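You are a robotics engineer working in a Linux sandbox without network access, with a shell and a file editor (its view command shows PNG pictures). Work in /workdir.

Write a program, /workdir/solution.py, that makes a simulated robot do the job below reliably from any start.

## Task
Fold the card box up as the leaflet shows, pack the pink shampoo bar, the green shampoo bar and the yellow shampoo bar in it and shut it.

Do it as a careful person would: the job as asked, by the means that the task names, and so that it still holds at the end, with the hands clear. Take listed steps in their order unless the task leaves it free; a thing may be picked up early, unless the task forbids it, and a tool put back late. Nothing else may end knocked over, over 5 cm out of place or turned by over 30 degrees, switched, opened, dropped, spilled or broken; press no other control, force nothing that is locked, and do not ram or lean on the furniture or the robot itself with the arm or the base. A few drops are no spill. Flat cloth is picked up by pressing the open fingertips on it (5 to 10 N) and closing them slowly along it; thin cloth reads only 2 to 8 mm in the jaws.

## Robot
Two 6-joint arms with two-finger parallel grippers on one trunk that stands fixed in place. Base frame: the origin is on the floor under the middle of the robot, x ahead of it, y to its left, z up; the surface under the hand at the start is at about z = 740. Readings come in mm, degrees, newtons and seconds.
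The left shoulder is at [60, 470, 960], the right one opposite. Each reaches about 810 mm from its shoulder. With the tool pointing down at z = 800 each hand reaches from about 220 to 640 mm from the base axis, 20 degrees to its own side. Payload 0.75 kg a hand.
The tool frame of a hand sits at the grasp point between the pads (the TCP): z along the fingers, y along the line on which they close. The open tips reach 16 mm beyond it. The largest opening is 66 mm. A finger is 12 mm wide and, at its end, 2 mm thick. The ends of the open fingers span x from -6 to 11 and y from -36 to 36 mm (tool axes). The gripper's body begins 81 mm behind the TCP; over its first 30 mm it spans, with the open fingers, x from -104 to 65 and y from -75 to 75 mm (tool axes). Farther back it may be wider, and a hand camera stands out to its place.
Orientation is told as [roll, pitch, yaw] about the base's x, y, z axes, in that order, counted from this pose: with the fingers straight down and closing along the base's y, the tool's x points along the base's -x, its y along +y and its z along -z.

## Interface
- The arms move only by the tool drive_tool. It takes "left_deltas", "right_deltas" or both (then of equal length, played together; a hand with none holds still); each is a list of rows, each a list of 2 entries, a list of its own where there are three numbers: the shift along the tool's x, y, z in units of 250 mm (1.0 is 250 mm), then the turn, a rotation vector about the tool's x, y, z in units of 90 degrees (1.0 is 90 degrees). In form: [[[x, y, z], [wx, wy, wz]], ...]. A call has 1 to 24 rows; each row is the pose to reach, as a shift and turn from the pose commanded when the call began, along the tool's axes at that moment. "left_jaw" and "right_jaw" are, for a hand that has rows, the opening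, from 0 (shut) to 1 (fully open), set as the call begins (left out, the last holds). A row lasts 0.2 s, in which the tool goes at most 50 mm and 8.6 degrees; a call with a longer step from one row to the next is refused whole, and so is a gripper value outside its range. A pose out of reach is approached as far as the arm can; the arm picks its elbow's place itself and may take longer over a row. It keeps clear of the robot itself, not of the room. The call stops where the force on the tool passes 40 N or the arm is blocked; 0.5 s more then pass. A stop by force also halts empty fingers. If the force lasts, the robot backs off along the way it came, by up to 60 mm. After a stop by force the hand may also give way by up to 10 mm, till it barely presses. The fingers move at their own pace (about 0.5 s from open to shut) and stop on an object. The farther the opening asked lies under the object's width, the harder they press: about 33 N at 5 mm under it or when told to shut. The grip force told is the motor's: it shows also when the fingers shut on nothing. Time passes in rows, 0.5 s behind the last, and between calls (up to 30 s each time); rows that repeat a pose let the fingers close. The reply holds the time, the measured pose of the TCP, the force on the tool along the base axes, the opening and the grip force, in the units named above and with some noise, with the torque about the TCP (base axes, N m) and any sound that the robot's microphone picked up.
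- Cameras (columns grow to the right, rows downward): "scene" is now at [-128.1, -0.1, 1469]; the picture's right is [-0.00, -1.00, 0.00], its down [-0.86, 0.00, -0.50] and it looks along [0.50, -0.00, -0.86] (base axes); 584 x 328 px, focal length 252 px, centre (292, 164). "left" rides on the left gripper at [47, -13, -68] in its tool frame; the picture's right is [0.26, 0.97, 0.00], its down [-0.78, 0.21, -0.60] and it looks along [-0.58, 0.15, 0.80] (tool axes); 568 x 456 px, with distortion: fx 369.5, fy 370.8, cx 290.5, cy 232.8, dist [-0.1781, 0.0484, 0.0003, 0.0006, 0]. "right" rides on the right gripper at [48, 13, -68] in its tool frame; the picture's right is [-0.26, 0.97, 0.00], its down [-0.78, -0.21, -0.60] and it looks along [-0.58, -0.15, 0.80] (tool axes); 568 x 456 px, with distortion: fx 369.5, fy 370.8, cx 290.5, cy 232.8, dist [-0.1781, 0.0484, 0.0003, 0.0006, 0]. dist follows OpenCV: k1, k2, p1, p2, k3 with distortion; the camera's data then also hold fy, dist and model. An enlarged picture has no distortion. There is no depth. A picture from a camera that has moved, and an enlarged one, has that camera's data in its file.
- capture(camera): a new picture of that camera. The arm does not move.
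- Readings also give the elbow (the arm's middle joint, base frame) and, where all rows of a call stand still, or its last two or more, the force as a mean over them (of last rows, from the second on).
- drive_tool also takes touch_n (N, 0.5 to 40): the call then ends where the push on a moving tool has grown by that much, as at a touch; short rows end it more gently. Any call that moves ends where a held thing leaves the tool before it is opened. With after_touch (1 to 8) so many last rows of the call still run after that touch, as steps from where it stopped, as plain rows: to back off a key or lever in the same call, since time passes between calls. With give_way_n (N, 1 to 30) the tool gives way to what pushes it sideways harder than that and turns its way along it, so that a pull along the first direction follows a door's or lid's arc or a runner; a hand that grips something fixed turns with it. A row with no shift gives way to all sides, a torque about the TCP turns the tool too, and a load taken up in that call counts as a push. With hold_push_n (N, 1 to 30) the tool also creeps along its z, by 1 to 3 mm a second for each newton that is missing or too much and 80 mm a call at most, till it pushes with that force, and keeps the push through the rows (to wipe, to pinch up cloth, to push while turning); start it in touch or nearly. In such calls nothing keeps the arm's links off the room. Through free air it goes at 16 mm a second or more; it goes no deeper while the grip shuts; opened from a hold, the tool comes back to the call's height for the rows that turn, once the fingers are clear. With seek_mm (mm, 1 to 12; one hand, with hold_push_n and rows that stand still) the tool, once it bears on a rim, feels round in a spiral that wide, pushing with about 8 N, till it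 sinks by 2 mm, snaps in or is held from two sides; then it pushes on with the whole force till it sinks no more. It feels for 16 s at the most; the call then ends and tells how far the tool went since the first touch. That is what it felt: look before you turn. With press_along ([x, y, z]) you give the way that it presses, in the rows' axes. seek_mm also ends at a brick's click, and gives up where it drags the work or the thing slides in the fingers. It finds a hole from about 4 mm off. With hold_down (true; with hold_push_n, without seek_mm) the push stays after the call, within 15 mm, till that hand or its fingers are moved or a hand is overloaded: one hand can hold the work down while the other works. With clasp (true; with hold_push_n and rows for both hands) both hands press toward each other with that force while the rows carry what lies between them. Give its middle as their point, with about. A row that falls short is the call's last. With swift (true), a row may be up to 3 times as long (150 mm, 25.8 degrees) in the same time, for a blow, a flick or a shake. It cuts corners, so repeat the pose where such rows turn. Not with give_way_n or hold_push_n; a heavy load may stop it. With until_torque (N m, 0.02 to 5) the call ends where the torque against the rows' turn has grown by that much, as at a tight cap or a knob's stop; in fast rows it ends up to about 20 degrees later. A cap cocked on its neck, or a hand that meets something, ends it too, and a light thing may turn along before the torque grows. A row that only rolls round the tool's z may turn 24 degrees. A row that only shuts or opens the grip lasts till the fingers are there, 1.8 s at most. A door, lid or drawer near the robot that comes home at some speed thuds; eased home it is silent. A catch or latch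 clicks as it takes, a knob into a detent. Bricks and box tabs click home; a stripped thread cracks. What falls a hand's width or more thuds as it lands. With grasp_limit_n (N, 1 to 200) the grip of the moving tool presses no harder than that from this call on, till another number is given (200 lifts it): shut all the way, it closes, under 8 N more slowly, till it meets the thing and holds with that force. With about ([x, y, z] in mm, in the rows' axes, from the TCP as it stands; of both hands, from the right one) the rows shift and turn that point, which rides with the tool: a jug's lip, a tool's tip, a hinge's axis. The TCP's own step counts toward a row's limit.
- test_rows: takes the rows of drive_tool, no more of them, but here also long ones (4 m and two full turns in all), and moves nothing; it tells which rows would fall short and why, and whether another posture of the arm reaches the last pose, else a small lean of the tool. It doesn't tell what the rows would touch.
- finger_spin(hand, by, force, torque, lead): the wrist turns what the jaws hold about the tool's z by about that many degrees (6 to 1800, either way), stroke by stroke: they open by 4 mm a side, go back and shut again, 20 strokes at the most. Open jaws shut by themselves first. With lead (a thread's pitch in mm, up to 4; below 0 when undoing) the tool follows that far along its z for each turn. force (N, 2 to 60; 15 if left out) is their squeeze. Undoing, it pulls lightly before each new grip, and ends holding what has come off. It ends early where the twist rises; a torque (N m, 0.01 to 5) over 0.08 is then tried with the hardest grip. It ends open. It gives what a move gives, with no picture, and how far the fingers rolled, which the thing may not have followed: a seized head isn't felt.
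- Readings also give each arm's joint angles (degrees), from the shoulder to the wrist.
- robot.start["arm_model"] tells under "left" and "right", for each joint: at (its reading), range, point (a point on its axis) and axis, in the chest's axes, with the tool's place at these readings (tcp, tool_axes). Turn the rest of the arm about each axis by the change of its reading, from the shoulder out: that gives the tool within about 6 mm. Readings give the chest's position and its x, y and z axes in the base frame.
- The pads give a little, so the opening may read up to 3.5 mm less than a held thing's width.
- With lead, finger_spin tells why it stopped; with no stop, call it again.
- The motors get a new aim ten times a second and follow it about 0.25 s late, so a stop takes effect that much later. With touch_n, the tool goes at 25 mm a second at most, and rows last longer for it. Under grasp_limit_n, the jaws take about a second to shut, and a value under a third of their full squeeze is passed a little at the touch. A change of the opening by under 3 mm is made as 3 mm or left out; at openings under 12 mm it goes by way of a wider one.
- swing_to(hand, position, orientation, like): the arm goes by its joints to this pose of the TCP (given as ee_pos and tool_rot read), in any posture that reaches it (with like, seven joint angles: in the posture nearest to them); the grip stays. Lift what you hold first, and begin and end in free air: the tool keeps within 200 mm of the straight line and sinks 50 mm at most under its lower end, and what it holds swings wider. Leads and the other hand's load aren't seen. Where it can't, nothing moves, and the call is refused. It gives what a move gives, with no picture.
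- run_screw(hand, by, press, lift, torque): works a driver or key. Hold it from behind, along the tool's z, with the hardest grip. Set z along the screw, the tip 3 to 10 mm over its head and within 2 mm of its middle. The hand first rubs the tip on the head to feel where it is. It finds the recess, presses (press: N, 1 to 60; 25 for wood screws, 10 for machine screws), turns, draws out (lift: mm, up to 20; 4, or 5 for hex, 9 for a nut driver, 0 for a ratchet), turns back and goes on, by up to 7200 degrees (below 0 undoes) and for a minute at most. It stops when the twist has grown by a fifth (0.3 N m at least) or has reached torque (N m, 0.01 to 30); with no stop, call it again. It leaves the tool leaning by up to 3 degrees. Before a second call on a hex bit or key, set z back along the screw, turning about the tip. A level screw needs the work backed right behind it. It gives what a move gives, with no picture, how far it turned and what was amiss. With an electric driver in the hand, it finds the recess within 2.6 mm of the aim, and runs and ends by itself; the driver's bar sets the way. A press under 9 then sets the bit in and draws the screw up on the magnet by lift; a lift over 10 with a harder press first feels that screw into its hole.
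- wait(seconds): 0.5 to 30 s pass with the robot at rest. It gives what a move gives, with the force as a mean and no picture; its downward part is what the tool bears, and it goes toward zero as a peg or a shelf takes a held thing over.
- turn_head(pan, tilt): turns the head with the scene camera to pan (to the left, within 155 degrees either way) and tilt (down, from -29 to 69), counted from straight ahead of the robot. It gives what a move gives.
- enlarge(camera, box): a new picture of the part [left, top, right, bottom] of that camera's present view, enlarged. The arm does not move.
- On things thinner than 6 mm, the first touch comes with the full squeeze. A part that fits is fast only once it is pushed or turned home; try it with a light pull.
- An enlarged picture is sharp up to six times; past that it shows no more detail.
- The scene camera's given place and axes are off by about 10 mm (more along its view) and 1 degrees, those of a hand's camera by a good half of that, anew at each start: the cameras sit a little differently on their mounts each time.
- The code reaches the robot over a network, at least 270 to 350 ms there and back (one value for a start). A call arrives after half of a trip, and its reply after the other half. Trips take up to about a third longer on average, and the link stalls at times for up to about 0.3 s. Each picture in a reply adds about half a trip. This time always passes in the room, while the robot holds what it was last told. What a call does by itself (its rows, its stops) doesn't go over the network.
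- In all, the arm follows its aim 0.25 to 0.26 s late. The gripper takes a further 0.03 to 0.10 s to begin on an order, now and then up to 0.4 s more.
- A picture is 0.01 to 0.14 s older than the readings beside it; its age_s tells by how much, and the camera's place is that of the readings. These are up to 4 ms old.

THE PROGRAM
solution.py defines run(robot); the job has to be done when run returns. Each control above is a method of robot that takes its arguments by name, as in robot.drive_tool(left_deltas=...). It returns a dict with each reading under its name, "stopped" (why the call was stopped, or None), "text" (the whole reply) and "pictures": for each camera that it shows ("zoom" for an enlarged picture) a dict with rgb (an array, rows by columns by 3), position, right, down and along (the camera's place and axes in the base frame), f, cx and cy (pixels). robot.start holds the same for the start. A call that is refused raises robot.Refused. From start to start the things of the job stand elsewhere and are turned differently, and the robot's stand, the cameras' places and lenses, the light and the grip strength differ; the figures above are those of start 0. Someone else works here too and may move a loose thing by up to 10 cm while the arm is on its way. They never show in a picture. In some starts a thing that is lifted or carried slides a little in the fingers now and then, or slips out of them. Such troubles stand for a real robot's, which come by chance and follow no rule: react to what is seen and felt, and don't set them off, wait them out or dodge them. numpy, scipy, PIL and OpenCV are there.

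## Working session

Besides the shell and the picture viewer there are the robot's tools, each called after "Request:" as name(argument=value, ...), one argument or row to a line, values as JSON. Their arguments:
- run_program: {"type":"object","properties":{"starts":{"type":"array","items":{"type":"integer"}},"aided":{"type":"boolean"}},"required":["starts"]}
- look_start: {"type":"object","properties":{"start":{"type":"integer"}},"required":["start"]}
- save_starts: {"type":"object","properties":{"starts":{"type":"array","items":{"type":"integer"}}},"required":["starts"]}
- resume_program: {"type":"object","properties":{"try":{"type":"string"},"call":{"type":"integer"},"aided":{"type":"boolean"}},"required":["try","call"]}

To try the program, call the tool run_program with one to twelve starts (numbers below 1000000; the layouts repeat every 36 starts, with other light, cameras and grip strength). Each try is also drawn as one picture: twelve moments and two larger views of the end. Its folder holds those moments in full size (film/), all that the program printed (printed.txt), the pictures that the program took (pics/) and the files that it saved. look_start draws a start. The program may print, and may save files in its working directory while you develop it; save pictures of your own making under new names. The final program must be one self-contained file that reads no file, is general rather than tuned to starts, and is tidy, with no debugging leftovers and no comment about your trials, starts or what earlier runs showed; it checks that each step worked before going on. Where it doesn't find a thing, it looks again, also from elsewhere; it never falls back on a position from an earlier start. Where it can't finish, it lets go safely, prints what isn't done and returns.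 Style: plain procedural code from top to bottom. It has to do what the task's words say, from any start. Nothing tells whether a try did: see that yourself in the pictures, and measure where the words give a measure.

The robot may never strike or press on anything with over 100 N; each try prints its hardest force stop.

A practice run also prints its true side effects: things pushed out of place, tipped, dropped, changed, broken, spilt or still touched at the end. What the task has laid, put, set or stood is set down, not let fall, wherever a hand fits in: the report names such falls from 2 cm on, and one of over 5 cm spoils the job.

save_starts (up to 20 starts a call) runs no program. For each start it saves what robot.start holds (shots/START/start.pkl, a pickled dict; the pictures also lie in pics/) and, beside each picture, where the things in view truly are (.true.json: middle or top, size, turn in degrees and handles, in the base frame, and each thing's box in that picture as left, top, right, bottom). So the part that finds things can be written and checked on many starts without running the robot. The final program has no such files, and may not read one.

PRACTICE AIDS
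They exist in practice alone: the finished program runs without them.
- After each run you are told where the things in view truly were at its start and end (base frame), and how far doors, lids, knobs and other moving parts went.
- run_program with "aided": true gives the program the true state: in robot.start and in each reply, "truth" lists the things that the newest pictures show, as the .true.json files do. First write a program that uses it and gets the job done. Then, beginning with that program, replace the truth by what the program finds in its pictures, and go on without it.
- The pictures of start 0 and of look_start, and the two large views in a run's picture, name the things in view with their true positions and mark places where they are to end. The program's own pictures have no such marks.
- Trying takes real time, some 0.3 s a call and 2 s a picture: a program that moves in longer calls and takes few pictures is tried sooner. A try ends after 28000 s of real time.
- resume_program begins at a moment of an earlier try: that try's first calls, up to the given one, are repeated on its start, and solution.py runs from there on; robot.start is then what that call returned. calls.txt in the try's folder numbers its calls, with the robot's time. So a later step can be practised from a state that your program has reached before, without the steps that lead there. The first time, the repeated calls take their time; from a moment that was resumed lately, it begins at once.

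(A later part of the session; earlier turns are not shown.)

```bash
cd /workdir; cat src/4_fold.py; cat src/dev.py; cat src/x1.py src/x2.py; cat build.py
```

```text
# ---------------------------------------------------------------- working at a crease

def crease_at(hand, u, v, outward, facing=None):
    """A hand's way of working at a crease.  Its fingers close across the crease; the outer one is on
    the side of the panel that folds.  facing, if given, is the way that the tool's x should point."""
    crease = SimpleNamespace(hand=hand, origin=on_box(u, v, 0), out=along_box(*outward), side=1)
    x = tilted(crease, 0)[:, 0]
    wanted = along_box(*facing) if facing else SHOULDER[hand] - crease.origin
    if x @ wanted < 0:
        crease.side = -1
    return crease


def tilted(crease, tilt):
    """The tool's axes, tilted so that the fingers point outward."""
    return axes(crease.out * sin(tilt) - UP * cos(tilt), crease.side * crease.out)


def inner_tip(crease, x, z, tilt, opening):
    """The pose with the inner fingertip at x outward from the crease and z over the table."""
    return tips_at(crease.origin + crease.out * x + UP * z, tilted(crease, tilt), -crease.side, opening)


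def outer_tip(crease, x, z, tilt, opening):
    return tips_at(crease.origin + crease.out * x + UP * z, tilted(crease, tilt), crease.side, opening)


def tip_place(crease, which):
    """Where the inner (-1) or outer (1) fingertip is: outward from the crease, and over the table."""
    d = fingertip(crease.hand, which * crease.side) - crease.origin
    return vec(d @ crease.out, d[2])


def force(crease, outward, up):
    return crease.out * outward + UP * up


def turned(angle, x, z=0):
    """A point (x outward, z up) of a panel after the panel has turned about its crease."""
    return vec(x * cos(angle) - z * sin(angle), x * sin(angle) + z * cos(angle))


HINGE = vec(0, CARD / 2)


# ---------------------------------------------------------------- moving the box over the table

job = SimpleNamespace(near=0., far=0., obstacles=np.zeros((0, 3)), board_home=None, first_side=0, row=0)
WHOLE, BUILT = (-145, 145, -172, 290, 0), (-104, 104, -80, 290, 0)


def intrusion(p, yaw, room):
    """How deep the board, the bars or the far end of the free table reach into the room that a step
    needs: rectangles (u, u, v, v, height under which things do no harm)."""
    depth = max(0, corners(p, yaw)[:, 0].max() - job.far)
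    u, v, z = ((job.obstacles - p) @ rot(UP * yaw)).T
    for u0, u1, v0, v1, height in room:
        depth += np.min([u - u0, u1 - u, v - v0, v1 - v], axis=0)[z > height].max(initial=0)
    return depth


def carried(goal, p, yaw):
    """A pose at the box, were the box moved to another place."""
    R = rot(UP * (yaw - box.yaw))
    return p + R @ (goal[0] - box.p), R @ goal[1]


def choose_place(wish, poses, room, yaws):
    """The place nearest to a wish where the hands reach these poses and there is room, and its cost."""
    def cost(place):
        p, yaw = place
        stays = 25 * (p is box.p)
        return np.linalg.norm(p[:2] - wish) + 3 * abs(wrap(yaw - 180)) + 20 * intrusion(p, yaw, room) - stays

    def works(place):
        moved = [(hand, *carried(goal, *place)) for hand, goal in poses]
        tips = [p + R @ (0, side * OPEN / 2, TIP) for _, p, R in moved for side in (1, -1)]
        return (all(tip[0] > job.near or tip[2] > TABLE + 15 for tip in tips)
                and all(comfortable(*goal) for goal in moved))

    nearest = max(290, 10 * int(job.near / 10) + 50)
    places = [(vec(x, y, TABLE), yaw) for x in range(nearest, 490, 10) for y in range(-330, 0, 10) for yaw in yaws]
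    costs = sorted((cost(place), k) for k, place in enumerate(places + [(box.p, box.yaw)]))
    for value, k in costs:
        place = places[k] if k < len(places) else (box.p, box.yaw)
        if works(place):
            return value, place
    return np.inf, None


def lean_on(hand, point, toward, lean, push, facing=None):
    """Hold the card down with the shut fingers, which point down and along the box direction toward."""
    crease = crease_at(hand, *point, toward, facing)
    travel(hand, inner_tip(crease, 0, 75, lean, 0), jaw=0, grasp_limit_n=200)
    go(hand, inner_tip(crease, 0, 11, lean, 0))
    press(hand, inner_tip(crease, 0, CARD, lean, 0), push)


def drag(hand, start, by):
    """Slide a thing over the table under a light press at a point of its top."""
    def tip(at):
        outward = (at - SHOULDER[hand]) * (1, 1, 0)
        lean = np.clip(np.linalg.norm(outward) / 6 - 75, 0, 26 if hand == 'right' else 42)
        return tips_at(at, axes(unit(outward) * sin(lean) - UP * cos(lean), np.cross(UP, outward)))

    travel(hand, tip(start + 72 * UP), jaw=0, grasp_limit_n=200)
    go(hand, tip(start + 8 * UP))
    press(hand, tip(start), 7)
    drive(hand, [tip(at) for at in np.linspace(start, start + 1.05 * by, 6)[1:]], push=5 * unit(by) - 7 * UP,
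          step=15, hold=1)
    rise(hand, 90)


def shove(hand, start, by, down):
    """Push a thing along with both open fingertips, which lead the hand."""
    fingers = unit(by) * sin(28) - UP * cos(28)
    R = max((axes(fingers, side * np.cross(UP, by)) for side in (1, -1)),
            key=lambda R: min(leeway(hand, *tips_at(at, R)) for at in (start, start + by)))
    travel(hand, tips_at(start + 75 * UP, R), jaw=OPEN, grasp_limit_n=200)
    go(hand, tips_at(start + 8 * UP, R))
    press(hand, tips_at(start, R), down)
    go(hand, tips_at(start + by, R), push=4 * unit(by) - down * UP, step=8, hold=1)
    go(hand, tips_at(start + by - 12 * unit(by) + 8 * UP, R))
    rise(hand, 80)
    park(hand)


def side_pinch(s, v, facing, radius=28):
    crease, angle = crease_at('right', 96.5 * s, v, (s, 0), (0, facing)), box.angle['side', s]
    return inner_tip(crease, *HINGE + turned(angle, radius), angle - 90, 0)


def carry(p, yaw):
    """Take a raised side by its faces and slide the box to a place.  A half turn goes in two parts,
    with the lid passing on the robot's side."""
    turn = wrap(yaw - box.yaw - 80) + 80
    if turn > 110:
        carry((box.p + p) / 2, box.yaw + turn / 2)
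        look()
        return carry(p, yaw)
    ways = []
    for swerve, s, facing, v in itertools.product((0, 25), (1, -1), (1, -1), (30, -20)):
        hold, places = side_pinch(s, v, facing), []
        for share in np.linspace(0, 1, 11)[1:]:
            at, toward = box.p + (p - box.p) * share, box.yaw + turn * share
            over = max(0, corners(at, toward)[:, 0].max() - job.far - 10)
            places.append((at + vec(swerve * sin(180 * share) - over * (share < 1), 0, 0), toward))
        path = [carried((hold[0] + 2 * UP, hold[1]), *place) for place in places]
        if box.angle['side', s] > 60 and all(comfortable('right', *goal) for goal in [hold] + path):
            rolls = [inverse('right', *goal)[5] for goal in [hold] + path]
            if np.abs(rolls).max() < 170 and np.abs(np.diff(rolls)).max() < 90:
                ways.append((np.abs(rolls).mean() - v + 10 * swerve, side_pinch(s, v, facing, 85), hold, path))
    if not ways:
        raise Trouble('there is no way to move the box')
    _, hover, hold, path = min(ways, key=lambda way: way[0])
    travel('right', hover, jaw=36, grasp_limit_n=200)
    go('right', hold)
    grip('right', 0, 4)
    if not 1 < width('right') < 6:
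        raise Trouble('the side was missed')
    drive('right', path + [carried(hold, p, yaw)], step=20, turn=5, hold=1)
    box.p, box.yaw = p, yaw
    grip('right', 30, 2)
    rise('right', 70)


def bring(wish, poses, room):
    """Put the box where the next step can be done, unless it is there already."""
    handle = max((-1, 1), key=lambda s: box.angle['side', s] > 60)
    _, place = choose_place(wish, poses + [('right', side_pinch(handle, 30, 1))], room, range(160, 211, 10))
    if not place:
        raise Trouble('there is no place for the next step')
    if place[0] is not box.p:
        carry(*place)
        look()
        if np.linalg.norm(box.p - place[0]) > 20 or abs(wrap(box.yaw - place[1])) > 8:
            raise Trouble('the box did not come along')


# ---------------------------------------------------------------- folding a panel up with one hand
#
# The inner fingertip holds the card down beside the crease.  The outer pad is shut against the
# panel's edge, and the hand tilts about the inner tip, which lifts the edge by friction.  The card
# springs part of the way back, so it takes a few strokes; the last one shuts the fingers on the
# upright panel and bends it far enough over to stay square.

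def depth_on_pad(length, inset, angle, tilt):
    return length * sin(angle - tilt) - inset * sin(tilt) - CARD / 2 * cos(tilt)


def span(length, inset, angle, tilt):
    """The opening between an inner tip inset from the crease and the edge of a panel at this angle."""
    return (turned(angle - tilt, length, -CARD / 2)[0] + inset * cos(tilt) - CARD / 2 * sin(tilt)
            - .105 * max(0, depth_on_pad(length, inset, angle, tilt)))


def feel_level(crease, inset):
    """Stand the inner tip on the card and the outer one on the table.  Returns height and tilt."""
    hand, push = crease.hand, force(crease, 0, -19)
    go(hand, inner_tip(crease, -inset, 9, 2, OPEN))
    press(hand, inner_tip(crease, -inset, CARD, 2, OPEN), 19)
    card = tip_place(crease, -1)[1]
    go(hand, outer_tip(crease, OPEN - inset, card - 2.5, -4.5, OPEN), push=push, hold=1, turn=2.5)
    table = tip_place(crease, 1)[1]
    tilt = level = np.degrees((table - card) / OPEN) + .35
    for _ in range(3):
        go(hand, inner_tip(crease, -inset, card, tilt, OPEN), push=push, hold=1, turn=1.5)
        inner, outer = tip_place(crease, -1)[1], tip_place(crease, 1)[1]
        if -.1 < outer - table < .9 and inner - card < .3:
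            break
        tilt += level - np.degrees((outer - inner) / OPEN)
    return card, tilt


def stroke(crease, length, angle, top, curl):
    """One stroke on a panel that stands at this angle."""
    hand = crease.hand
    if angle < 6:
        inset = 56 - length
        travel(hand, inner_tip(crease, -inset, 70, 2, OPEN), jaw=OPEN, grasp_limit_n=200)
        z, level = feel_level(crease, inset)
        angle, top = 0, min(top, 29)
    else:
        inset, level = min(31, 62 - turned(angle, length, -CARD / 2)[0]), 1
        opening = min(OPEN, span(length, inset, angle, level) + 8)
        travel(hand, inner_tip(crease, -inset, 70, level, OPEN), jaw=OPEN, grasp_limit_n=200)
        go(hand, inner_tip(crease, -inset, 9, level, OPEN))
        if opening < OPEN:
            go(hand, inner_tip(crease, -inset, 9, level, opening), jaw=opening, hold=1)
        press(hand, inner_tip(crease, -inset, CARD, level, opening), 19)
        z = tip_place(crease, -1)[1]
    go(hand, inner_tip(crease, -inset, z, level, span(length, inset, angle, level)), jaw=0, grasp_limit_n=9,
       push=force(crease, -1.5, -19), hold=6, still=True)
    inset = width(hand) - span(length, 0, angle, level)
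    crease.origin = crease.origin + crease.out * (tip_place(crease, -1)[0] + inset)
    depth = max(1, depth_on_pad(length, inset, angle, level))

    def lifted(tilt):
        return np.degrees(np.arcsin(min(1, (depth + inset * sin(tilt) + CARD / 2 * cos(tilt)) / length)))

    def opening_at(tilt):
        return span(length, inset, tilt + min(62, lifted(tilt)), tilt) - tilt / 20

    drive(hand, [inner_tip(crease, -inset, z, tilt, opening_at(tilt)) for tilt in np.linspace(level, top, 15)[1:]],
          jaw=opening_at(top) - 7, push=force(crease, -3, -19), hold=1)
    opening = width(hand)
    if curl and angle > 35 and (lifted(top) > 55 or opening < opening_at(top) - 6):
        while opening > curl + 1 and width(hand) < opening + 4:
            opening = max(curl, opening - 6)
            go(hand, inner_tip(crease, -inset, z, top, opening + 1), jaw=opening - 2, grasp_limit_n=22,
               push=force(crease, -5, -17), hold=1, still=True)
    call('wait', seconds=3)
    first = min(OPEN, width(hand) + 4)
    for opening in np.linspace(first, OPEN, int((OPEN - first + 11.5) / 12) + 1):
        go(hand, inner_tip(crease, -inset, z, top, opening), jaw=opening, push=force(crease, 0, -9), still=True)
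    drive(hand, [inner_tip(crease, -inset, 30, top, OPEN), inner_tip(crease, 8 - inset, 70, 0, OPEN)])


def stroke_poses(u, v, outward, length, top):
    """The poses of a stroke that ask most of the right arm."""
    crease = crease_at('right', u, v, outward)
    return ([('right', inner_tip(crease, length - 54, CARD, -5, OPEN))]
            + [('right', inner_tip(crease, -31, CARD, top - less, 30)) for less in (0, 8, 16)])


def look_at_crease(u, v, outward):
    R = tilted(crease_at('right', u, v, outward), 0)
    look(*[((u + outward[0] * x, v + outward[1] * x, 15), rot(UP * turn) @ R) for x, turn in ((10, 0), (30, 20))])


def fold_up(name, u, v, outward, length, target, top, curl):
    """Stroke a panel until it stands at the target angle, or nearly so after several full strokes."""
    full = 0
    for _ in range(10):
        angle = box.angle[name]
        if angle >= target - 1.5 * full:
            return
        full += angle > target - 10
        expect(sweep(name, max(-2, angle - 16), min(108, angle + 70)))
        for ear in hanging_on([name]) - {name}:
            if angle > 30:
                expect(sweep(ear, -14, 0))
        stroke(crease_at('right', u, v, outward), length, angle, top, curl)
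        look_at_crease(u, v, outward)
    raise Trouble(f'the panel stays at {box.angle[name]:.0f} degrees')


def side_poses(s):
    return stroke_poses(96.5 * s, 0, (s, 0), 45, 42)


def raise_side(s):
    fold_up(('side', s), 96.5 * s, 0, (s, 0), 45, 86.5, 42, 5)


def raise_first_side():
    """Slide the blank to where one of its sides can be raised, and raise that."""
    look()
    plans = []
    for s in (1, -1):
        cost, place = choose_place((340, -200), side_poses(s), [WHOLE], [box.yaw])
        plans.append((cost + 50 * (along_box(s, 0)[0] < 0) - 3 * box.angle['side', s], s, place))
    _, job.first_side, place = min(plans, key=lambda plan: plan[0])
    if not place:
        raise Trouble('there is no place to begin')
    if place[0] is not box.p:
        drag('right', on_box(0, 20, CARD), place[0] - box.p)
        box.p = place[0]
        look()
    raise_side(job.first_side)


def raise_other_side():
    """With the first side as a handle, turn the blank square for the other."""
    look()
    bring((375, -215), side_poses(-job.first_side), [WHOLE])
    raise_side(-job.first_side)


# ---------------------------------------------------------------- the four ears

EARS = [('back ear', -1), ('front ear', -1), ('back ear', 1), ('front ear', 1)]
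EAR_GOAL = {'back ear': 90, 'front ear': 88.5}


def ear_pose(ear, angle, height, flip):
    """The pose that pinches an ear by its faces, from above, when it stands at this angle."""
    s, end = ear[1], 1 if ear[0] == 'back ear' else -1
    up = along_box(s * cos(89), 0, sin(89))
    out = along_box(0, end) * cos(angle) + along_box(-s * sin(89), 0, cos(89)) * sin(angle)
    at = on_box(96.5 * s, 68.2 * end, CARD / 2) + up * height + out * 38
    return tips_at(at, axes(-up, np.cross(-up, flip * out)))


def turn_ear(ear, farthest):
    """Pinch an ear, turn it well past square, and let it go where it is to stand."""
    def room(flip):
        poses = [ear_pose(ear, angle, 37, flip) for angle in np.linspace(-10, 168, 16)]
        least = min(leeway('right', *goal) for goal in poses)
        smooth = least > 0 and np.abs(np.diff([inverse('right', *goal) for goal in poses], axis=0)).max() < 40
        return min(12, least) + flip / 10 if smooth else -99

    flip, start, goal = max((1, -1), key=room), box.angle[ear], EAR_GOAL[ear[0]]
    expect(sweep(ear, start - 16, 104))
    travel('right', ear_pose(ear, start, 78, flip), jaw=44, grasp_limit_n=200)
    go('right', ear_pose(ear, start, 37, flip))
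    grip('right', 0, 4)
    if width('right') > 1:
        for a, b, rest in ((start, farthest, 15), (farthest, goal, 0)):
            arc = np.linspace(a, b, int(abs(b - a) / 7) + 2)[1:]
            drive('right', [ear_pose(ear, angle, 37, flip) for angle in arc], turn=8, hold=rest)
        box.angle[ear] = goal
        expect(sweep(ear, 56, 104))
    grip('right', 20, 2)
    rise('right', 50)


def fold_ears():
    """The left hand holds the blank down while the right one turns the ears in."""
    look()
    holder = inner_tip(crease_at('left', -10, -155, (0, 1)), 0, CARD, 32, 0)
    poses = [('right', ear_pose(ear, angle, 37, 1)) for ear in EARS for angle in (0, 80, 160)]
    bring((372, -215), poses + [('left', holder)], [WHOLE, (-45, 25, -205, -150, 12)])
    lean_on('left', (-10, -155), (0, 1), 32, 14, (1, 0))
    farthest = {ear: 161 if ear[0] == 'back ear' else 156 for ear in EARS}
    for _ in range(4):
        amiss = [ear for ear in EARS if abs(box.angle[ear] - EAR_GOAL[ear[0]]) > 3.5]
        if not amiss:
            rise('left', 80)
            park('left')
            return
        for ear in amiss:
            short = EAR_GOAL[ear[0]] - box.angle[ear]
            if 0 < short < 20:
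                farthest[ear] = min(170, farthest[ear] + 1.7 * short)
            turn_ear(ear, farthest[ear] if short > 0 else 70 + 2 * short)
        look()
    raise Trouble('the ears do not stand square')


# ================= development only
import pickle, copy, base64, zlib, traceback
np.set_printoptions(precision=1,suppress=True,linewidth=200)
D=SimpleNamespace(n=0,log=[],T={},fresh={},bars=[],out=[],cheat=False,resume=None,last=99,tries=3)
TN={'front':'front wall','top':'wall top','inner':'inner wall','back':'back wall','lid':'lid','flap':'lid flap'}
SN={'front':'F','top':'T','inner':'I','back':'B','lid':'L','flap':'P'}
for _s,_n in ((1,'right'),(-1,'left')):
    TN.update({('side',_s):_n+' side',('wing',_s):_n+' lid wing',('front ear',_s):_n+' front ear',('back ear',_s):_n+' back ear'})
    SN.update({(k,_s):v+'+-'[_s<0] for k,v in (('side','s'),('wing','w'),('front ear','f'),('back ear','b'))})
def dp(*a): D.out.append('%3d %4.0fs '%(D.n,rig.reading.get('t',0))+' '.join(('%.1f'%x if isinstance(x,float) else str(x)) for x in a))
def _truth(r):
    if r.get('truth'):
        D.fresh={t['name'].replace('card box ',''):t for t in r['truth']}; D.T.update(D.fresh)
        D.bars=[t for t in r['truth'] if t['name']=='shampoo bar']
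def _state(): return copy.deepcopy(dict(box=vars(box),arms={h:vars(a) for h,a in arms.items()},scene_pose=rig.scene_pose,job=vars(job),rig={k:v for k,v in vars(rig).items() if k not in('robot','reading','scene')},
    scene=rig.scene and {k:(v.shape if k=='rgb' else v) for k,v in rig.scene.items()}))
def _reading(): return {k:v for k,v in rig.reading.items() if k not in('pictures','text','truth','arm_model')}
_call=call
def call(control,**a):
    D.n+=1
    try: r=_call(control,**a)
    except Trouble as e:
        D.n-=1; dp('REFUSED',str(e)[:150]); raise
    _truth(r)
    if r.get('stopped'): dp('   STOP',r['stopped'][:110])
    for l in r['text'].splitlines():
        if 'heard' in l: dp('   SOUND',l[:80])
    if control in('capture','enlarge'):
        D.log.append(dict(kind='pic',n=D.n,cam=a['camera'] if control=='capture' else 'zoom',state=_state(),T=copy.deepcopy(D.T),fresh=list(D.fresh),bars=D.bars,reading=_reading()))
    return r
_drive=drive
def drive(hand,path,**k):
    _drive(hand,path,**k); a=arms[hand]
    fr=traceback.extract_stack(limit=6)[:-1]; who=next((f'{f.name}:{f.lineno}' for f in fr[::-1] if f.name not in('go','drive','grip','rise','press','travel','park')),'')
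    D.log.append(dict(kind='move',n=D.n,who=who,hand=hand,sent=a.sent,aim=a.aim,q=a.q,way=a.way,read=read_joints(hand),offset=a.offset,push=path[-1][2] if len(path[-1])>2 else k.get('push',NO_PUSH),w=width(hand),f=rig.reading[hand+'_finger_force'],F=rig.reading[hand+'_contact_force'],t=rig.reading['t'],now={n:t.get('now') for n,t in D.fresh.items() if 'now' in t},box=D.T.get('card box'),bars=D.bars,est=(box.p,box.yaw),jaw=k.get('jaw')))
def tnow(n): return D.fresh.get(TN[n],{}).get('now',np.nan)
_observe=observe
def observe(picture,*a):
    D.log[-1]['observe']=copy.deepcopy(a); doubted=[n for o in box.unsure for n in o]
    ok=_observe(picture,*a); b=D.T.get('card box'); left=[n for o in box.unsure for n in o]
    s='OBS %s %s'%(picture.get('hand','head'),'ok' if ok else 'FAIL')
    if b:
        e=(box.p-b['centre'])@rot(UP*box.yaw); s+=' %.0f %.0f %.1f at %d,%d,%d'%(e[0],e[1],wrap(box.yaw-b['yaw']),*b['centre'][:2],b['yaw']%360)
        for n in NAMES[1:]:
            t=tnow(n)
            if n in doubted or abs(t-box.angle[n])>4: s+=' %s %.0f/%.0f'%(SN[n],box.angle[n],t)+'?'*(n in left)
        if D.cheat:
            for n in NAMES[1:]:
                if abs(tnow(n)-box.angle[n])>6 and n not in left: box.angle[n]=tnow(n); s+=' CHEAT'+SN[n]
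            if ok and np.hypot(*e[:2])>12: box.p,box.yaw=vec(*b['centre'][:2],TABLE),b['yaw']; ok=True; s+=' CHEAT'
    else: s+=' at %d,%d,%d'%(*box.p[:2],box.yaw%360)+''.join(' %s %.0f'%(SN[n],box.angle[n])+'?'*(n in left) for n in doubted)
    dp(s); return ok
_find_bar=find_bar
def find_bar(picture,camera,colour,foot=None):
    D.log[-1].setdefault('find',[]).append((camera,colour,foot)); b=_find_bar(picture,camera,colour,foot)
    s='BAR %s %s'%(picture.get('hand','head'),colour)
    if b:
        s+=' at %d,%d,%d e%.1f'%(*b.p,b.error)
        if D.bars: t=min(D.bars,key=lambda t:np.linalg.norm(b.p-t['centre'])); s+=' off %s %.0f tilt %s'%((b.p+11*UP-t['centre']).round(),(b.yaw-t['yaw']+45)%90-45,t.get('tilt'))
    dp(s); return b
_cif=colour_in_fingers
def colour_in_fingers(view,colour):
    m=_cif(view,colour)
    if traceback.extract_stack(limit=2)[0].name=='check_hold': dp('HOLD %.2f of %d, now %d'%(m[D.seen].sum()/max(1,D.seen.sum()),D.seen.sum(),m.sum()))
    else: D.seen=m
    return m
def _mark(name):
    f=globals()[name]
    def g(*a,**k):
        dp('>',name,*[x for x in a if isinstance(x,(int,float,str)) or isinstance(x,tuple) and isinstance(x[0],str)]+[x for x in a if isinstance(x,np.ndarray) and x.shape==(3,)]); return f(*a,**k)
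    globals()[name]=g
for _n in 'shove drag carry turn_ear stand_front_wall roll_over pin_front take_bar place_bar put_back let_go'.split(): _mark(_n)
def _wrap(k,what,step):
    def g():
        D.log.append(dict(kind='step',k=k,n=D.n,state=_state(),reading=_reading(),T=copy.deepcopy(D.T))); dp('==== STEP',k,what)
        try: step()
        except Trouble as e:
            dp('TROUBLE',e,[f'{f.name}:{f.lineno}' for f in traceback.extract_tb(e.__traceback__)[1:]]); D.tries-=1
            if D.tries<=0: raise SystemExit
            raise
    return what,g
_run=run; _S=list(STEPS)
def run(robot):
    _truth(robot.start); first=0
    if D.resume:
        e=pickle.loads(zlib.decompress(base64.b64decode(D.resume))); st=e['state']; first,D.n=e['k'],e['n']
        vars(box).update(st['box']); vars(job).update(st['job']); vars(rig).update(st['rig'])
        rig.scene={k:(np.zeros(v,np.uint8) if k=='rgb' else v) for k,v in st['scene'].items()}
        for h in HANDS: vars(arms[h]).update(st['arms'][h])
        robot.start.update({k:v for k,v in e['reading'].items() if k not in robot.start}); D.T={**e['T'],**D.T}
    STEPS[:]=[_wrap(max(0,k-1),*s) for k,s in enumerate(STEPS) if first<=max(0,k-1)<=D.last]
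    try: _run(robot)
    except SystemExit: print('gave up (dev)')
    except Exception: dp(traceback.format_exc()[-900:]); print('EXCEPTION',traceback.format_exc()[-300:])
    finally:
        D.log.append(dict(kind='step',k=min(D.last,len(_S)-2)+1,n=D.n,state=_state(),reading=_reading(),T=copy.deepcopy(D.T)))
        dp('END',' '.join('%s %.0f'%(SN[n],D.T.get(TN[n],{}).get('now',np.nan)) for n in NAMES[1:]))
        pickle.dump(D.log,open('log.pkl','wb')); open('dbg.txt','w').write('\n'.join(D.out)+'\n')
def run(robot):
    warnings.simplefilter('ignore')
    rig.robot, rig.reading = robot, dict(robot.start)
    for hand in HANDS:
        settle(hand); park(hand)
    global fit_arms
    _f=fit_arms
    def fit_arms(s):
        e=_f(s); print(len(s),e.round()); return e
    calibrate()
    b=D.T['card box']
    print(box.p-b['centre'],wrap(box.yaw-b['yaw']),rig.reading['t'])
    for h in HANDS: print(arms[h].offset,arms[h].mount)


STEPS[2:]=[STEPS[-1]]
import sys,glob,pickle,zlib,base64
# build.py -> final program;  build.py [xN] dev [cheat] [last=K] [tries=N] [from=RUN:K] -> with dev hooks
s=''.join(open(f).read() for f in sorted(glob.glob('src/[0-9]_*.py')))
for f in sys.argv[1:]:
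    if f=='cheat': s+='D.cheat=True\n'
    elif f.startswith('from='):
        r,k=f[5:].split(':'); r=glob.glob(f'runs/{r}*')[0]
        e=[e for e in pickle.load(open(r+'/log.pkl','rb')) if e['kind']=='step' and e['k']==int(k)][0]
        s+='D.resume=%r\n'%base64.b64encode(zlib.compress(pickle.dumps(e))); print('resume',r[5:],'call',e['n'])
    elif '=' in f: s+='D.'+f+'\n'
    else: s+=open('src/%s.py'%f).read()
open('solution.py','w').write(s); compile(s,'solution.py','exec'); print(s.count('\n'),'lines')
```

```bash
cd /workdir; cat src/3_look.py; cat mv.py; cat t22.py
```

```text
# ---------------------------------------------------------------- looking

LENS = {'left': (vec(47, -13, -68), unit((-.58, .15, .8))), 'right': (vec(48, 13, -68), unit((-.58, -.15, .8)))}
PLATE = [(1, 0, 0, 180), (0, 0, 1, 836), (0, 0, -1, -810)]
OUTLINE = np.array([(u, v, CARD) for *_, outline in PANELS.values() for u, v in outline])
OUTLINE_PANEL = np.array([k for k, (*_, outline) in enumerate(PANELS.values()) for _ in outline])


def spread(place=(0, 0, 0), camera=(0, 0, 0, 0, 0, 0), creases=0):
    return np.r_[place, camera, 0, np.zeros(len(NAMES) - 1) + creases]


def corners(p, yaw):
    """All corners of the box as it is folded now, were it to stand at this place."""
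    return p + placed(folded(box.angle), OUTLINE_PANEL, OUTLINE) @ rot(UP * yaw).T


def scene_picture(points, margin):
    """An enlarged picture from the head that shows these points and a margin round them."""
    around = [points + vec(x, y, 0) * margin for x in (-1, 1) for y in (-1, 1)]
    pixels = project(rig.scene, rig.scene_pose, np.vstack(around))
    size = vec(*rig.scene['rgb'].shape[1::-1])
    half = size / 2 * min(1, (np.ptp(pixels, axis=0) / size).max())
    middle = np.clip((pixels.min(0) + pixels.max(0)) / 2, half, size - half)
    reply = call('enlarge', camera='scene', box=[int(x) for x in np.r_[middle - half, middle + half]])
    return prepare(reply['pictures']['zoom'], [(rig.scene_pose, PLATE)])


def finger(side, opening):
    """A finger's wedge in the tool frame, a little enlarged."""
    return [(0, 0, 1, TIP + 1), (1, 0, .3, 11.5), (-1, 0, .3, 11.5),
            (0, -side, -.1, -opening / 2), (0, side, .45, opening / 2 + 10.5)]


def hand_picture(hand):
    """A picture from a hand, with the joint readings and the camera's told place on the gripper."""
    picture = call('capture', camera=hand)['pictures'][hand]
    (p, R), (at, facing), arm = read_pose(hand), camera_of(picture), arms[hand]
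    picture = {**picture, 'hand': hand, 'joints': read_joints(hand), 'mount': ((at - p) @ R, R.T @ facing)}
    mount = (picture['mount'][0] + arm.mount[:3], rot(arm.mount[3:]) @ picture['mount'][1])
    return prepare(picture, [(hand_camera(picture, arm.offset, arm.mount), PLATE)]
                   + [(mount, finger(side, width(hand))) for side in (1, -1)])


def hand_camera(picture, offset, mount):
    p, R = forward(picture['hand'], picture['joints'] + offset)[:2]
    at, facing = picture['mount']
    return p + R @ (at + mount[:3]), R @ rot(mount[3:]) @ facing


def view_of(hand, target, R, distance):
    """The pose from which the hand's camera looks straight at a target."""
    at, along = LENS[hand]
    return target - R @ (at + along * distance), R


def find_blank():
    """Find the flat blank anywhere before the robot, from the head alone."""
    for pan, tilt in ((0, 58), (-15, 52), (15, 64)):
        call('turn_head', pan=pan, tilt=tilt)
        rig.scene = call('capture', camera='scene')['pictures']['scene']
        rig.scene_pose = camera_of(rig.scene)
        box.p = vec(380, -130, TABLE)
        picture = scene_picture(box.p + np.array([(0, 250, 0), (0, -300, 0)]), 260)
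        box.p, box.yaw = search(picture, rig.scene_pose, 260, np.arange(0, 360, 3.), cell=4.)
        fit = blank_from_head()
        if fit:
            return fit
    raise Trouble('the blank was not found')


def blank_from_head():
    """Fit the flat blank and the head's camera to each other."""
    picture = scene_picture(corners(box.p, box.yaw), 25)
    places = [search(picture, rig.scene_pose, 24, box.yaw + np.arange(-4, 4.1)), (box.p, box.yaw)]
    fits = [refine(picture, rig.scene_pose, *place, box.angle, spread((30, 30, 3), (15, 15, 15, 1, 1, 1)))
            for place in places]
    fit = max(filter(None, fits), key=lambda fit: fit.quality, default=None)
    if not fit or fit.quality < .55:
        return None
    box.p, box.yaw = fit.p, fit.yaw
    place_head(fit)
    return fit


def place_head(fit):
    R = rot(UP * box.yaw)
    rig.scene_pose = (box.p + R @ fit.eye[0], R @ fit.eye[1])


def calibration_views(hand, count=11):
    """Safe and well spread poses from which the hand's camera sees the blank."""
    chance, views = np.random.default_rng(0), []
    for _ in range(20000):
        target = on_box(chance.uniform(-80, 80), chance.uniform(-110, 200), 0)
        tipped = rot(rot(UP * chance.uniform(0, 360)) @ (chance.uniform(0, 45), 0, 0))
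        p, R = view_of(hand, target, tipped @ rot(UP * chance.uniform(0, 360)) @ DOWN, chance.uniform(190, 270))
        if (R @ LENS[hand][1])[2] < -.72 and p[2] > TABLE + 100 and 280 < p[0] < 480 and leeway(hand, p, R) > 10:
            q = inverse(hand, p, R)
            if q[2] > 25 and abs(q[3]) < 80 and q[4] > 25 and abs(q[5]) < 150:
                views.append((q[5], (p, R)))
        if len(views) == count:
            break
    return [view for _, view in sorted(views, key=lambda view: view[0])]


def sighting(picture, reach):
    """Where a hand's camera stood relative to the blank, and the weight of that measurement."""
    arm = arms[picture['hand']]
    camera = hand_camera(picture, arm.offset, arm.mount)
    p, yaw = search(picture, camera, reach, box.yaw + np.linspace(-1, 1, 11) * reach / 6)
    fit = refine(picture, in_box_frame(camera, p, yaw), np.zeros(3), 0, box.angle,
                 spread(camera=(30, 30, 30, 6, 6, 6)), reaches=(14, 10, 6, 4, 3, 3))
    if not fit or fit.quality < .55:
        return None
    doubt = np.linalg.inv(fit.information) + np.diag([.4, .4, .4, .01, .01, .01])
    return picture, fit.eye, np.linalg.cholesky(np.linalg.inv(doubt)).T


def fit_arms(sightings):
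    """The joint offsets, camera mounts and place of the blank that explain all sightings."""
    usual = np.r_[np.tile([3] * 6 + [5] * 3 + [.8] * 3, 2), 40, 40, 4]

    def misfit(x):
        errors = [x / usual]
        for picture, eye, weight in sightings:
            own = x[:24].reshape(2, 2, 6)[HANDS.index(picture['hand'])]
            at, facing = in_box_frame(hand_camera(picture, *own), box.p + vec(*x[24:26], 0), box.yaw + x[26])
            errors.append(weight @ np.r_[at - eye[0], rotvec(facing @ eye[1].T)])
        return np.concatenate(errors)

    x = np.zeros(27)
    for loss in ('soft_l1', 'cauchy'):
        x = least_squares(misfit, x, loss=loss, f_scale=2.5, x_scale=usual, max_nfev=25).x
    for hand, own in zip(HANDS, x[:24].reshape(2, 2, 6)):
        arms[hand].offset, arms[hand].mount = own
    errors = np.linalg.norm(misfit(x)[27:].reshape(-1, 6), axis=1)
    box.p, box.yaw = box.p + vec(*x[24:26], 0), box.yaw + x[26]
    return errors


def calibrate():
    """Measure both arms and all three cameras against the flat blank."""
    for _ in range(3):
        before = find_blank()
        pictures = []
        for hand in HANDS:
            for view in calibration_views(hand):
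                travel(hand, view, hold=1)
                pictures.append(hand_picture(hand))
            park(hand)
        after = blank_from_head()
        if not after or np.linalg.norm(after.eye[1].T @ after.eye[0] - before.eye[1].T @ before.eye[0]) > 6:
            continue
        for reach in (60, 20):
            sightings = list(filter(None, (sighting(picture, reach) for picture in pictures)))
            errors = fit_arms(sightings)
        good = [picture['hand'] for (picture, _, _), error in zip(sightings, errors) if error < 8]
        for hand in HANDS:
            restart(hand, arms[hand].sent)
        if min(good.count(hand) for hand in HANDS) >= 6:
            place_head(after)
            return
    raise Trouble('the arms could not be measured against the blank')


def expect(options):
    """Note that some creases may have turned, to one of these sets of angles."""
    box.unsure = {names: guess for names, guess in box.unsure.items() if not set(names) & set(options[0])}
    box.unsure[tuple(options[0])] = SimpleNamespace(options=options, scores=0, doubt=np.inf)


def sweep(name, low, high):
    return [{name: angle} for angle in np.arange(low, high + 1., 2)]


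def doubted():
    return [name for names in box.unsure for name in names]


def observe(picture, camera, places, place_spread, camera_spread):
    """Update the box from a picture, if it shows it well.  What several pictures show of a doubted
    crease adds up, and its angle is taken from the one that shows it best."""
    bent = hanging_on(doubted() + [name for name in NAMES if abs(box.angle[name]) > 5])
    loose = np.array([name in bent for name in NAMES[1:]])
    fits = [refine(picture, camera, *place, box.angle, spread(place_spread, camera_spread, 1.5 * loose), doubted())
            for place in places]
    fit = max(filter(None, fits), key=lambda fit: fit.quality, default=None)
    if not fit or fit.quality < .45:
        return False
    angle, scores = dict(fit.angle), {}
    for names, guess in sorted(box.unsure.items(), key=lambda item: NAMES.index(item[0][0])):
        scores[names] = guess.scores + supports(picture, fit.eye, angle, guess.options)
        angle.update(guess.options[scores[names].argmax()])
    fit = refine(picture, camera, fit.p, fit.yaw, angle, spread(place_spread, camera_spread, 3 * loose), (), (4, 3, 3))
    if not fit or fit.doubt[:2].max() > 2:
        return False
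    box.p, box.yaw = fit.p, fit.yaw
    for names, guess in list(box.unsure.items()):
        doubt, guess.scores = fit.doubt[9 + NAMES.index(names[0])], scores[names]
        if doubt < guess.doubt or abs(angle[names[0]] - box.angle[names[0]]) > 8:
            box.angle.update({name: fit.angle[name] for name in names})
            guess.doubt = doubt
        totals = np.array([list(shape.values()) for shape in guess.options]).cumsum(1)[:, [0, -1]]
        rivals = np.abs(totals - totals[guess.scores.argmax()]).max(1) > 14
        if guess.scores.max() > guess.scores[rivals].max(initial=0) + 2 and guess.doubt < 1.2:
            del box.unsure[names]
    return True


def glance(hand, target, R, distance):
    return look_from(hand, view_of(hand, target, R, distance)[0], R)


def look_from(hand, p, R):
    """A picture from a hand, and its camera; from higher up or nearer the shoulder if need be."""
    p = vec(*p[:2], max(p[2], TABLE + 105))
    inward = unit((SHOULDER[hand] - p) * (1, 1, 0))
    views = [(p + inward * back + (out, 0, 0), R) for back in range(0, 121, 20) for out in (0, 40)]
    travel(hand, next((view for view in views if comfortable(hand, *view)), views[0]), jaw=OPEN, hold=1)
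    return look_now(hand)


def look_now(hand):
    picture = hand_picture(hand)
    return picture, hand_camera(picture, arms[hand].offset, arms[hand].mount)


def seen_from_head(reach, turn):
    picture = scene_picture(corners(box.p, box.yaw), reach)
    yaws = box.yaw + np.arange(-turn, turn + 1, 2.)
    places = [search(picture, rig.scene_pose, reach, yaws, skip) for skip in {(), tuple(doubted())}]
    return observe(picture, rig.scene_pose, places + [(box.p, box.yaw)], (8, 8, 3), (.5, .5, .5, .02, .02, .02))


def seen_from_hand(hand, target, R):
    picture, camera = glance(hand, on_box(*target), R, 270)
    return observe(picture, camera, [(box.p, box.yaw)], (2.5, 2.5, 1), (.01, .01, 1.5, .3, .3, .01))


def look(*views):
    """Find the box from the head, farther afield if it is not where it was.  Creases that the head
    cannot make out are looked at with the right hand: from these views first, then from others."""
    park('right')
    if not (seen_from_head(20, 8) or seen_from_head(130, 30) or seen_from_head(160, 120)):
        raise Trouble('the box is not seen as it should be')
    for target, R in views or [((0, 0, 20), rot(UP * turn) @ DOWN) for turn in (90, 10)]:
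        if box.unsure:
            seen_from_hand('right', target, R)
    box.unsure = {}
    park('right')
"mv.py RUN n0 n1 [names]: moves with tip place in the true box frame"
from vt import *
SN={'front':'F','top':'T','inner':'I','back':'B','lid':'L','flap':'P'}
for s in (1,-1): SN.update({(k,s):v+'+-'[s<0] for k,v in (('side','s'),('wing','w'),('front ear','f'),('back ear','b'))})
L=pickle.load(open(sorted(glob.glob(f'runs/{sys.argv[1]}*'),key=len)[0]+'/log.pkl','rb')); a,b=map(int,sys.argv[2:4]); want=sys.argv[4:]
for e in L:
    if e['kind']=='move' and a<=e['n']<=b:
        p,R=forward(e['hand'],e['read']+e['offset'])[:2]; B=rot(UP*e['est'][1]); tip=(p+TIP*R[:,2]-e['est'][0])@B; err=(p-e['aim'][0])@B
        s='%d %s %-16s tip %4.0f %4.0f %5.1f err %3.0f %3.0f %4.1f w %4.1f f %2.0f'%(e['n'],e['hand'][0],e['who'].split(':')[0][:11]+':'+e['who'].split(':')[-1],*tip,*err,e['w'],e['f'])
        for n in NAMES[1:]:
            if SN[n] in want: s+=' %s %.0f'%(SN[n],e['now'].get(TN[n],np.nan))
        if 'box' in want and e['box']: s+=' box %.0f %.0f %.0f'%(*((vec(*e['box']['centre'])-e['est'][0])@B)[:2],wrap(e['box']['yaw']-e['est'][1]))+' t%d'%e['box']['tilt']
        if 'bar' in want and e['bars']:
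            t=min(e['bars'],key=lambda t:np.linalg.norm(t['centre']-p)); s+=' bar-tip %s tilt %s'%((((t['centre']-p-TIP*R[:,2])@B).round()),t.get('tilt'))
        print(s)
"shut attempts in short"
from vt import *
for r in sorted(sum((glob.glob(f'runs/{a}*/log.pkl') for a in sys.argv[1:]),[])):
    L=pickle.load(open(r,'rb')); out=None
    for e in L:
        if e['kind']=='step':
            if out: print(out)
            out=r[5:-8].replace('start','').ljust(7) if e['k']==11 else None; k=0
        if out and e['kind']=='move':
            p,R=forward(e['hand'],e['read']+e['offset'])[:2]; B=rot(UP*e['est'][1]); now=lambda n:e['now'].get(TN[n],np.nan); who=e['who'].split(':')[0]
            tips=sorted([(p+R@(0,s*e['w']/2,TIP)-e['est'][0])@B for s in(1,-1)],key=lambda t:t[2]); tv=((vec(*e['box']['centre'])-e['est'][0])@B)[1]
            if who=='pin_front': v0=tv; last='pin %.0f,%.0f'%(tips[0][1],tips[0][2])
            if who=='bring_lid_over': k+=1; last2=' L%.0f P%.0f'%(now('lid'),now('flap')); P0=now('flap') if k<3 else P0
            if who=='shut_lid' and k:
                if last: out+='P0 %.0f '%P0+last+last2; last=None
                if e['hand']=='left' and 0<e['w']<30: out+=' |l %.0f,%.0f w%.0f b%.0f L%.0f P%.0f'%(tips[0][1],tips[0][2],e['w'],tv-v0,now('lid'),now('flap'))
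                elif e['hand']=='right' and tips[0][2]<85 and e['push'][2]<0: out+=' |r L%.0f P%.0f'%(now('lid'),now('flap'))
```

```bash
cd /workdir; export OMP_NUM_THREADS=1 OPENBLAS_NUM_THREADS=1; ls runs | tail -40; python3 t22.py 093 | cut -c1-330; python3 mv.py 093_start174 712 745 B L P box
```

```text
087_start7
088_start19
089_start18
089_start19
089_start2
089_start20
089_start22
089_start25
089_start28
089_start29
089_start32
089_start33
089_start34
089_start5
090_start34
091_start34
092_start100
092_start101
092_start102
092_start103
092_start104
092_start105
092_start106
092_start107
092_start108
092_start109
092_start110
092_start111
093_start149
093_start151
093_start155
093_start156
093_start157
093_start159
093_start161
093_start163
093_start170
093_start174
093_start177
093_start178
093_149P0 61 pin -70,49 L62 P59 |l -73,47 w8 b-0 L62 P91 |r L63 P90 |r L76 P99 |r L81 P96 |r L92 P88
093_151P0 61 pin -67,50 L58 P61 |l -69,46 w8 b-6 L57 P104 |r L62 P109 |r L70 P114 |r L71 P113 |l -69,46 w6 b-6 L71 P113 |r L73 P112 |l -70,46 w9 b-6 L73 P117 |r L73 P117 |l -72,47 w12 b-8 L72 P122 |r L72 P122 |l -74,47 w18 b-10 L72 P126 |r L73 P127 |r L95 P85
093_155P0 63 pin -68,50 L60 P61 |l -70,49 w8 b-3 L60 P100 |r L65 P105 |r L74 P111 |r L76 P110 |l -69,49 w6 b-3 L76 P110 |r L82 P107 |r L95 P84
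093_156P0 62 pin -68,49 L61 P59 |l -70,48 w8 b-2 L61 P97 |r L75 P108 |r L78 P108 |l -69,48 w7 b-2 L78 P108 |r L81 P106 |r L92 P88
093_157P0 60 pin -68,51 L60 P59 |l -69,50 w8 b-3 L59 P99 |r L65 P105 |r L73 P111 |r L77 P110 |l -69,50 w6 b-3 L77 P110 |r L77 P109 |l -70,50 w9 b-3 L80 P114 |r L79 P113 |r L95 P84
093_159P0 63 pin -69,49 L61 P61 |l -70,48 w8 b-2 L60 P98 |r L74 P108 |r L80 P108 |l -70,48 w8 b-2 L80 P108 |r L80 P107 |r L94 P86
093_161P0 64 pin -69,49 L60 P63 |l -70,48 w8 b-2 L60 P97 |r L65 P103 |r L74 P109 |r L80 P108 |l -70,48 w7 b-2 L79 P108 |r L81 P106 |r L94 P85
093_163P0 61 pin -67,48 L59 P59 |l -70,47 w8 b-4 L59 P99 |r L61 P99 |r L71 P110 |r L76 P110 |l -70,47 w8 b-4 L76 P110 |r L77 P109 |r L95 P84
093_170P0 61 pin -71,49 L62 P58 |l -73,46 w8 b-1 L62 P91 |r L63 P88
093_170P0 66 pin -68,49 L61 P62 |l -69,48 w7 b-1 L61 P98 |r L62 P95 |r L75 P108 |r L79 P108 |l -69,48 w7 b-1 L79 P107 |r L82 P105 |r L94 P85
093_174P0 62 pin -68,50 L60 P60 |l -70,49 w8 b-2 L60 P100 |r L61 P100 |r L73 P112 |r L76 P111 |l -70,49 w7 b-2 L76 P110 |r L77 P109 |l -71,49 w9 b-2 L76 P115 |r L77 P114 |l -71,49 w12 b-2 L76 P119 |r L76 P119 |l -73,49 w16 b-4 L76 P123 |r L76 P124 |r Lnan Pnan
093_174
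093_177P0 64 pin -68,50 L60 P61 |l -69,49 w7 b-2 L60 P100 |r L65 P106 |r L73 P112 |r L76 P110 |l -69,49 w5 b-1 L76 P109 |r L84 P106 |r L95 P84
093_178P0 62 pin -68,49 L60 P60 |l -70,48 w7 b-4 L61 P100 |r L74 P110 |r L77 P109 |l -70,47 w6 b-3 L77 P109 |r L79 P107 |r L95 P85
714 l look_from:901    tip  108 -103 146.3 err  -1   1 -2.6 w 65.9 f  0 B 38 L nan P 62 box 4 -4 0 t0
716 l pin_front:1488   tip    0  -66 112.8 err   0  -2 -0.4 w  9.1 f  0 B 38 L -1 P nan box 5 -7 0 t0
717 l pin_front:1489   tip    1  -67  57.0 err   1  -2 -1.2 w  9.1 f  0 B 38 L -1 P nan box 5 -7 0 t0
718 l pin_front:1490   tip   -1  -66  53.3 err  -1  -1  2.0 w  8.0 f  0 B 38 L -1 P nan box 5 -7 0 t0
719 r bring_lid_o:1899 tip   -1  258 158.4 err  -1   1 -2.2 w 65.9 f  0 B nan L -1 P 62 box 5 -7 0 t0
720 r bring_lid_o:1901 tip    0  -12 139.4 err   0  -1 -0.7 w 65.8 f  0 B nan L 39 P 62 box 5 -6 0 t0
721 r bring_lid_o:1902 tip    2   15 113.0 err   2  -1 -2.0 w  0.0 f 26 B 90 L 42 P 62 box 5 -6 0 t0
722 r bring_lid_o:1907 tip   -0    2  86.5 err  -0   1  2.2 w  0.0 f 26 B 91 L 60 P 60 box 5 -6 0 t0
723 l shut_lid:1920    tip   -5  -67  51.3 err  -5  -3  1.1 w  8.3 f  0 B 91 L 60 P 100 box 1 -9 0 t0
724 r shut_lid:1922    tip   -4   -2  84.6 err  -4   1  6.5 w  0.0 f 25 B 91 L 61 P 100 box 1 -9 0 t0
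725 r shut_lid:1922    tip   -4   -6  70.5 err  -4  -1  0.4 w  0.0 f 26 B 91 L 73 P 112 box 1 -9 0 t0
726 r shut_lid:1922    tip   -4   -6  67.2 err  -4   0  2.4 w  0.0 f 26 B 91 L 76 P 111 box 1 -9 0 t0
727 l shut_lid:1926    tip   -5  -67  50.7 err  -5  -3  0.5 w  6.7 f  0 B 91 L 76 P 110 box 1 -9 0 t0
728 r shut_lid:1927    tip   -4   -7  65.1 err  -4   1  6.1 w  0.0 f 26 B 91 L 77 P 109 box 1 -9 0 t0
729 l shut_lid:1926    tip   -5  -67  52.0 err  -5  -4  0.4 w  9.4 f  0 B 91 L 76 P 115 box 1 -9 0 t0
730 r shut_lid:1927    tip   -4   -7  65.3 err  -4   1  7.8 w  0.0 f 26 B 91 L 77 P 114 box 1 -9 1 t0
731 l shut_lid:1926    tip   -6  -67  53.0 err  -6  -5 -0.2 w 11.8 f  0 B 91 L 76 P 119 box -0 -9 1 t0
732 r shut_lid:1927    tip   -5   -7  66.1 err  -5   1  8.3 w  0.0 f 26 B 91 L 76 P 119 box -0 -9 1 t0
733 l shut_lid:1926    tip   -7  -67  54.4 err  -7  -7 -0.7 w 16.0 f  0 B 90 L 76 P 123 box -1 -11 1 t0
734 r shut_lid:1927    tip   -6   -7  68.1 err  -6   1  8.8 w  0.0 f 26 B 89 L 76 P 124 box -1 -11 1 t0
735 l shut_lid:1928    tip   -5  -70  48.7 err  -5  -2  0.7 w  0.0 f 24 B 90 L 82 P 95 box 1 -7 1 t0
736 l unpin_front:1497 tip    1 -149  91.9 err   1  -1 -3.0 w  0.0 f 24 B 87 L 89 P 90 box 7 -105 0 t19
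737 l shut_lid:1930    tip   -9 -139 202.7 err   3  -3 -6.6 w  0.0 f 24 B 66 L 52 P 72 box -20 -160 1 t78
738 l shut_lid:1930    tip   12 -534 276.4 err  -1  -1  2.3 w 65.9 f  0 B nan L nan P nan box 34 -542 21 t128
739 r shut_lid:1932    tip    1   -7  39.8 err   1   1 -8.2 w  0.0 f 25 B nan L nan P nan box 56 -559 26 t151
740 r shut_lid:1934    tip    1   -7  48.4 err   0  -0 -1.5 w  0.0 f 26 B nan L nan P nan box 56 -559 26 t151
741 r shut_lid:1934    tip    2   -6  76.9 err   1   1 -1.4 w  0.0 f 26 B nan L nan P nan box 56 -559 26 t151
742 r shut_lid:1934    tip    2   -7 158.0 err  -0  -1  1.0 w  0.0 f 26 B nan L nan P nan box 56 -559 26 t151
743 r shut_lid:1935    tip   28  406 274.5 err  -1  -1  0.5 w 65.7 f  0 B nan L nan P nan box 56 -559 26 t151
```

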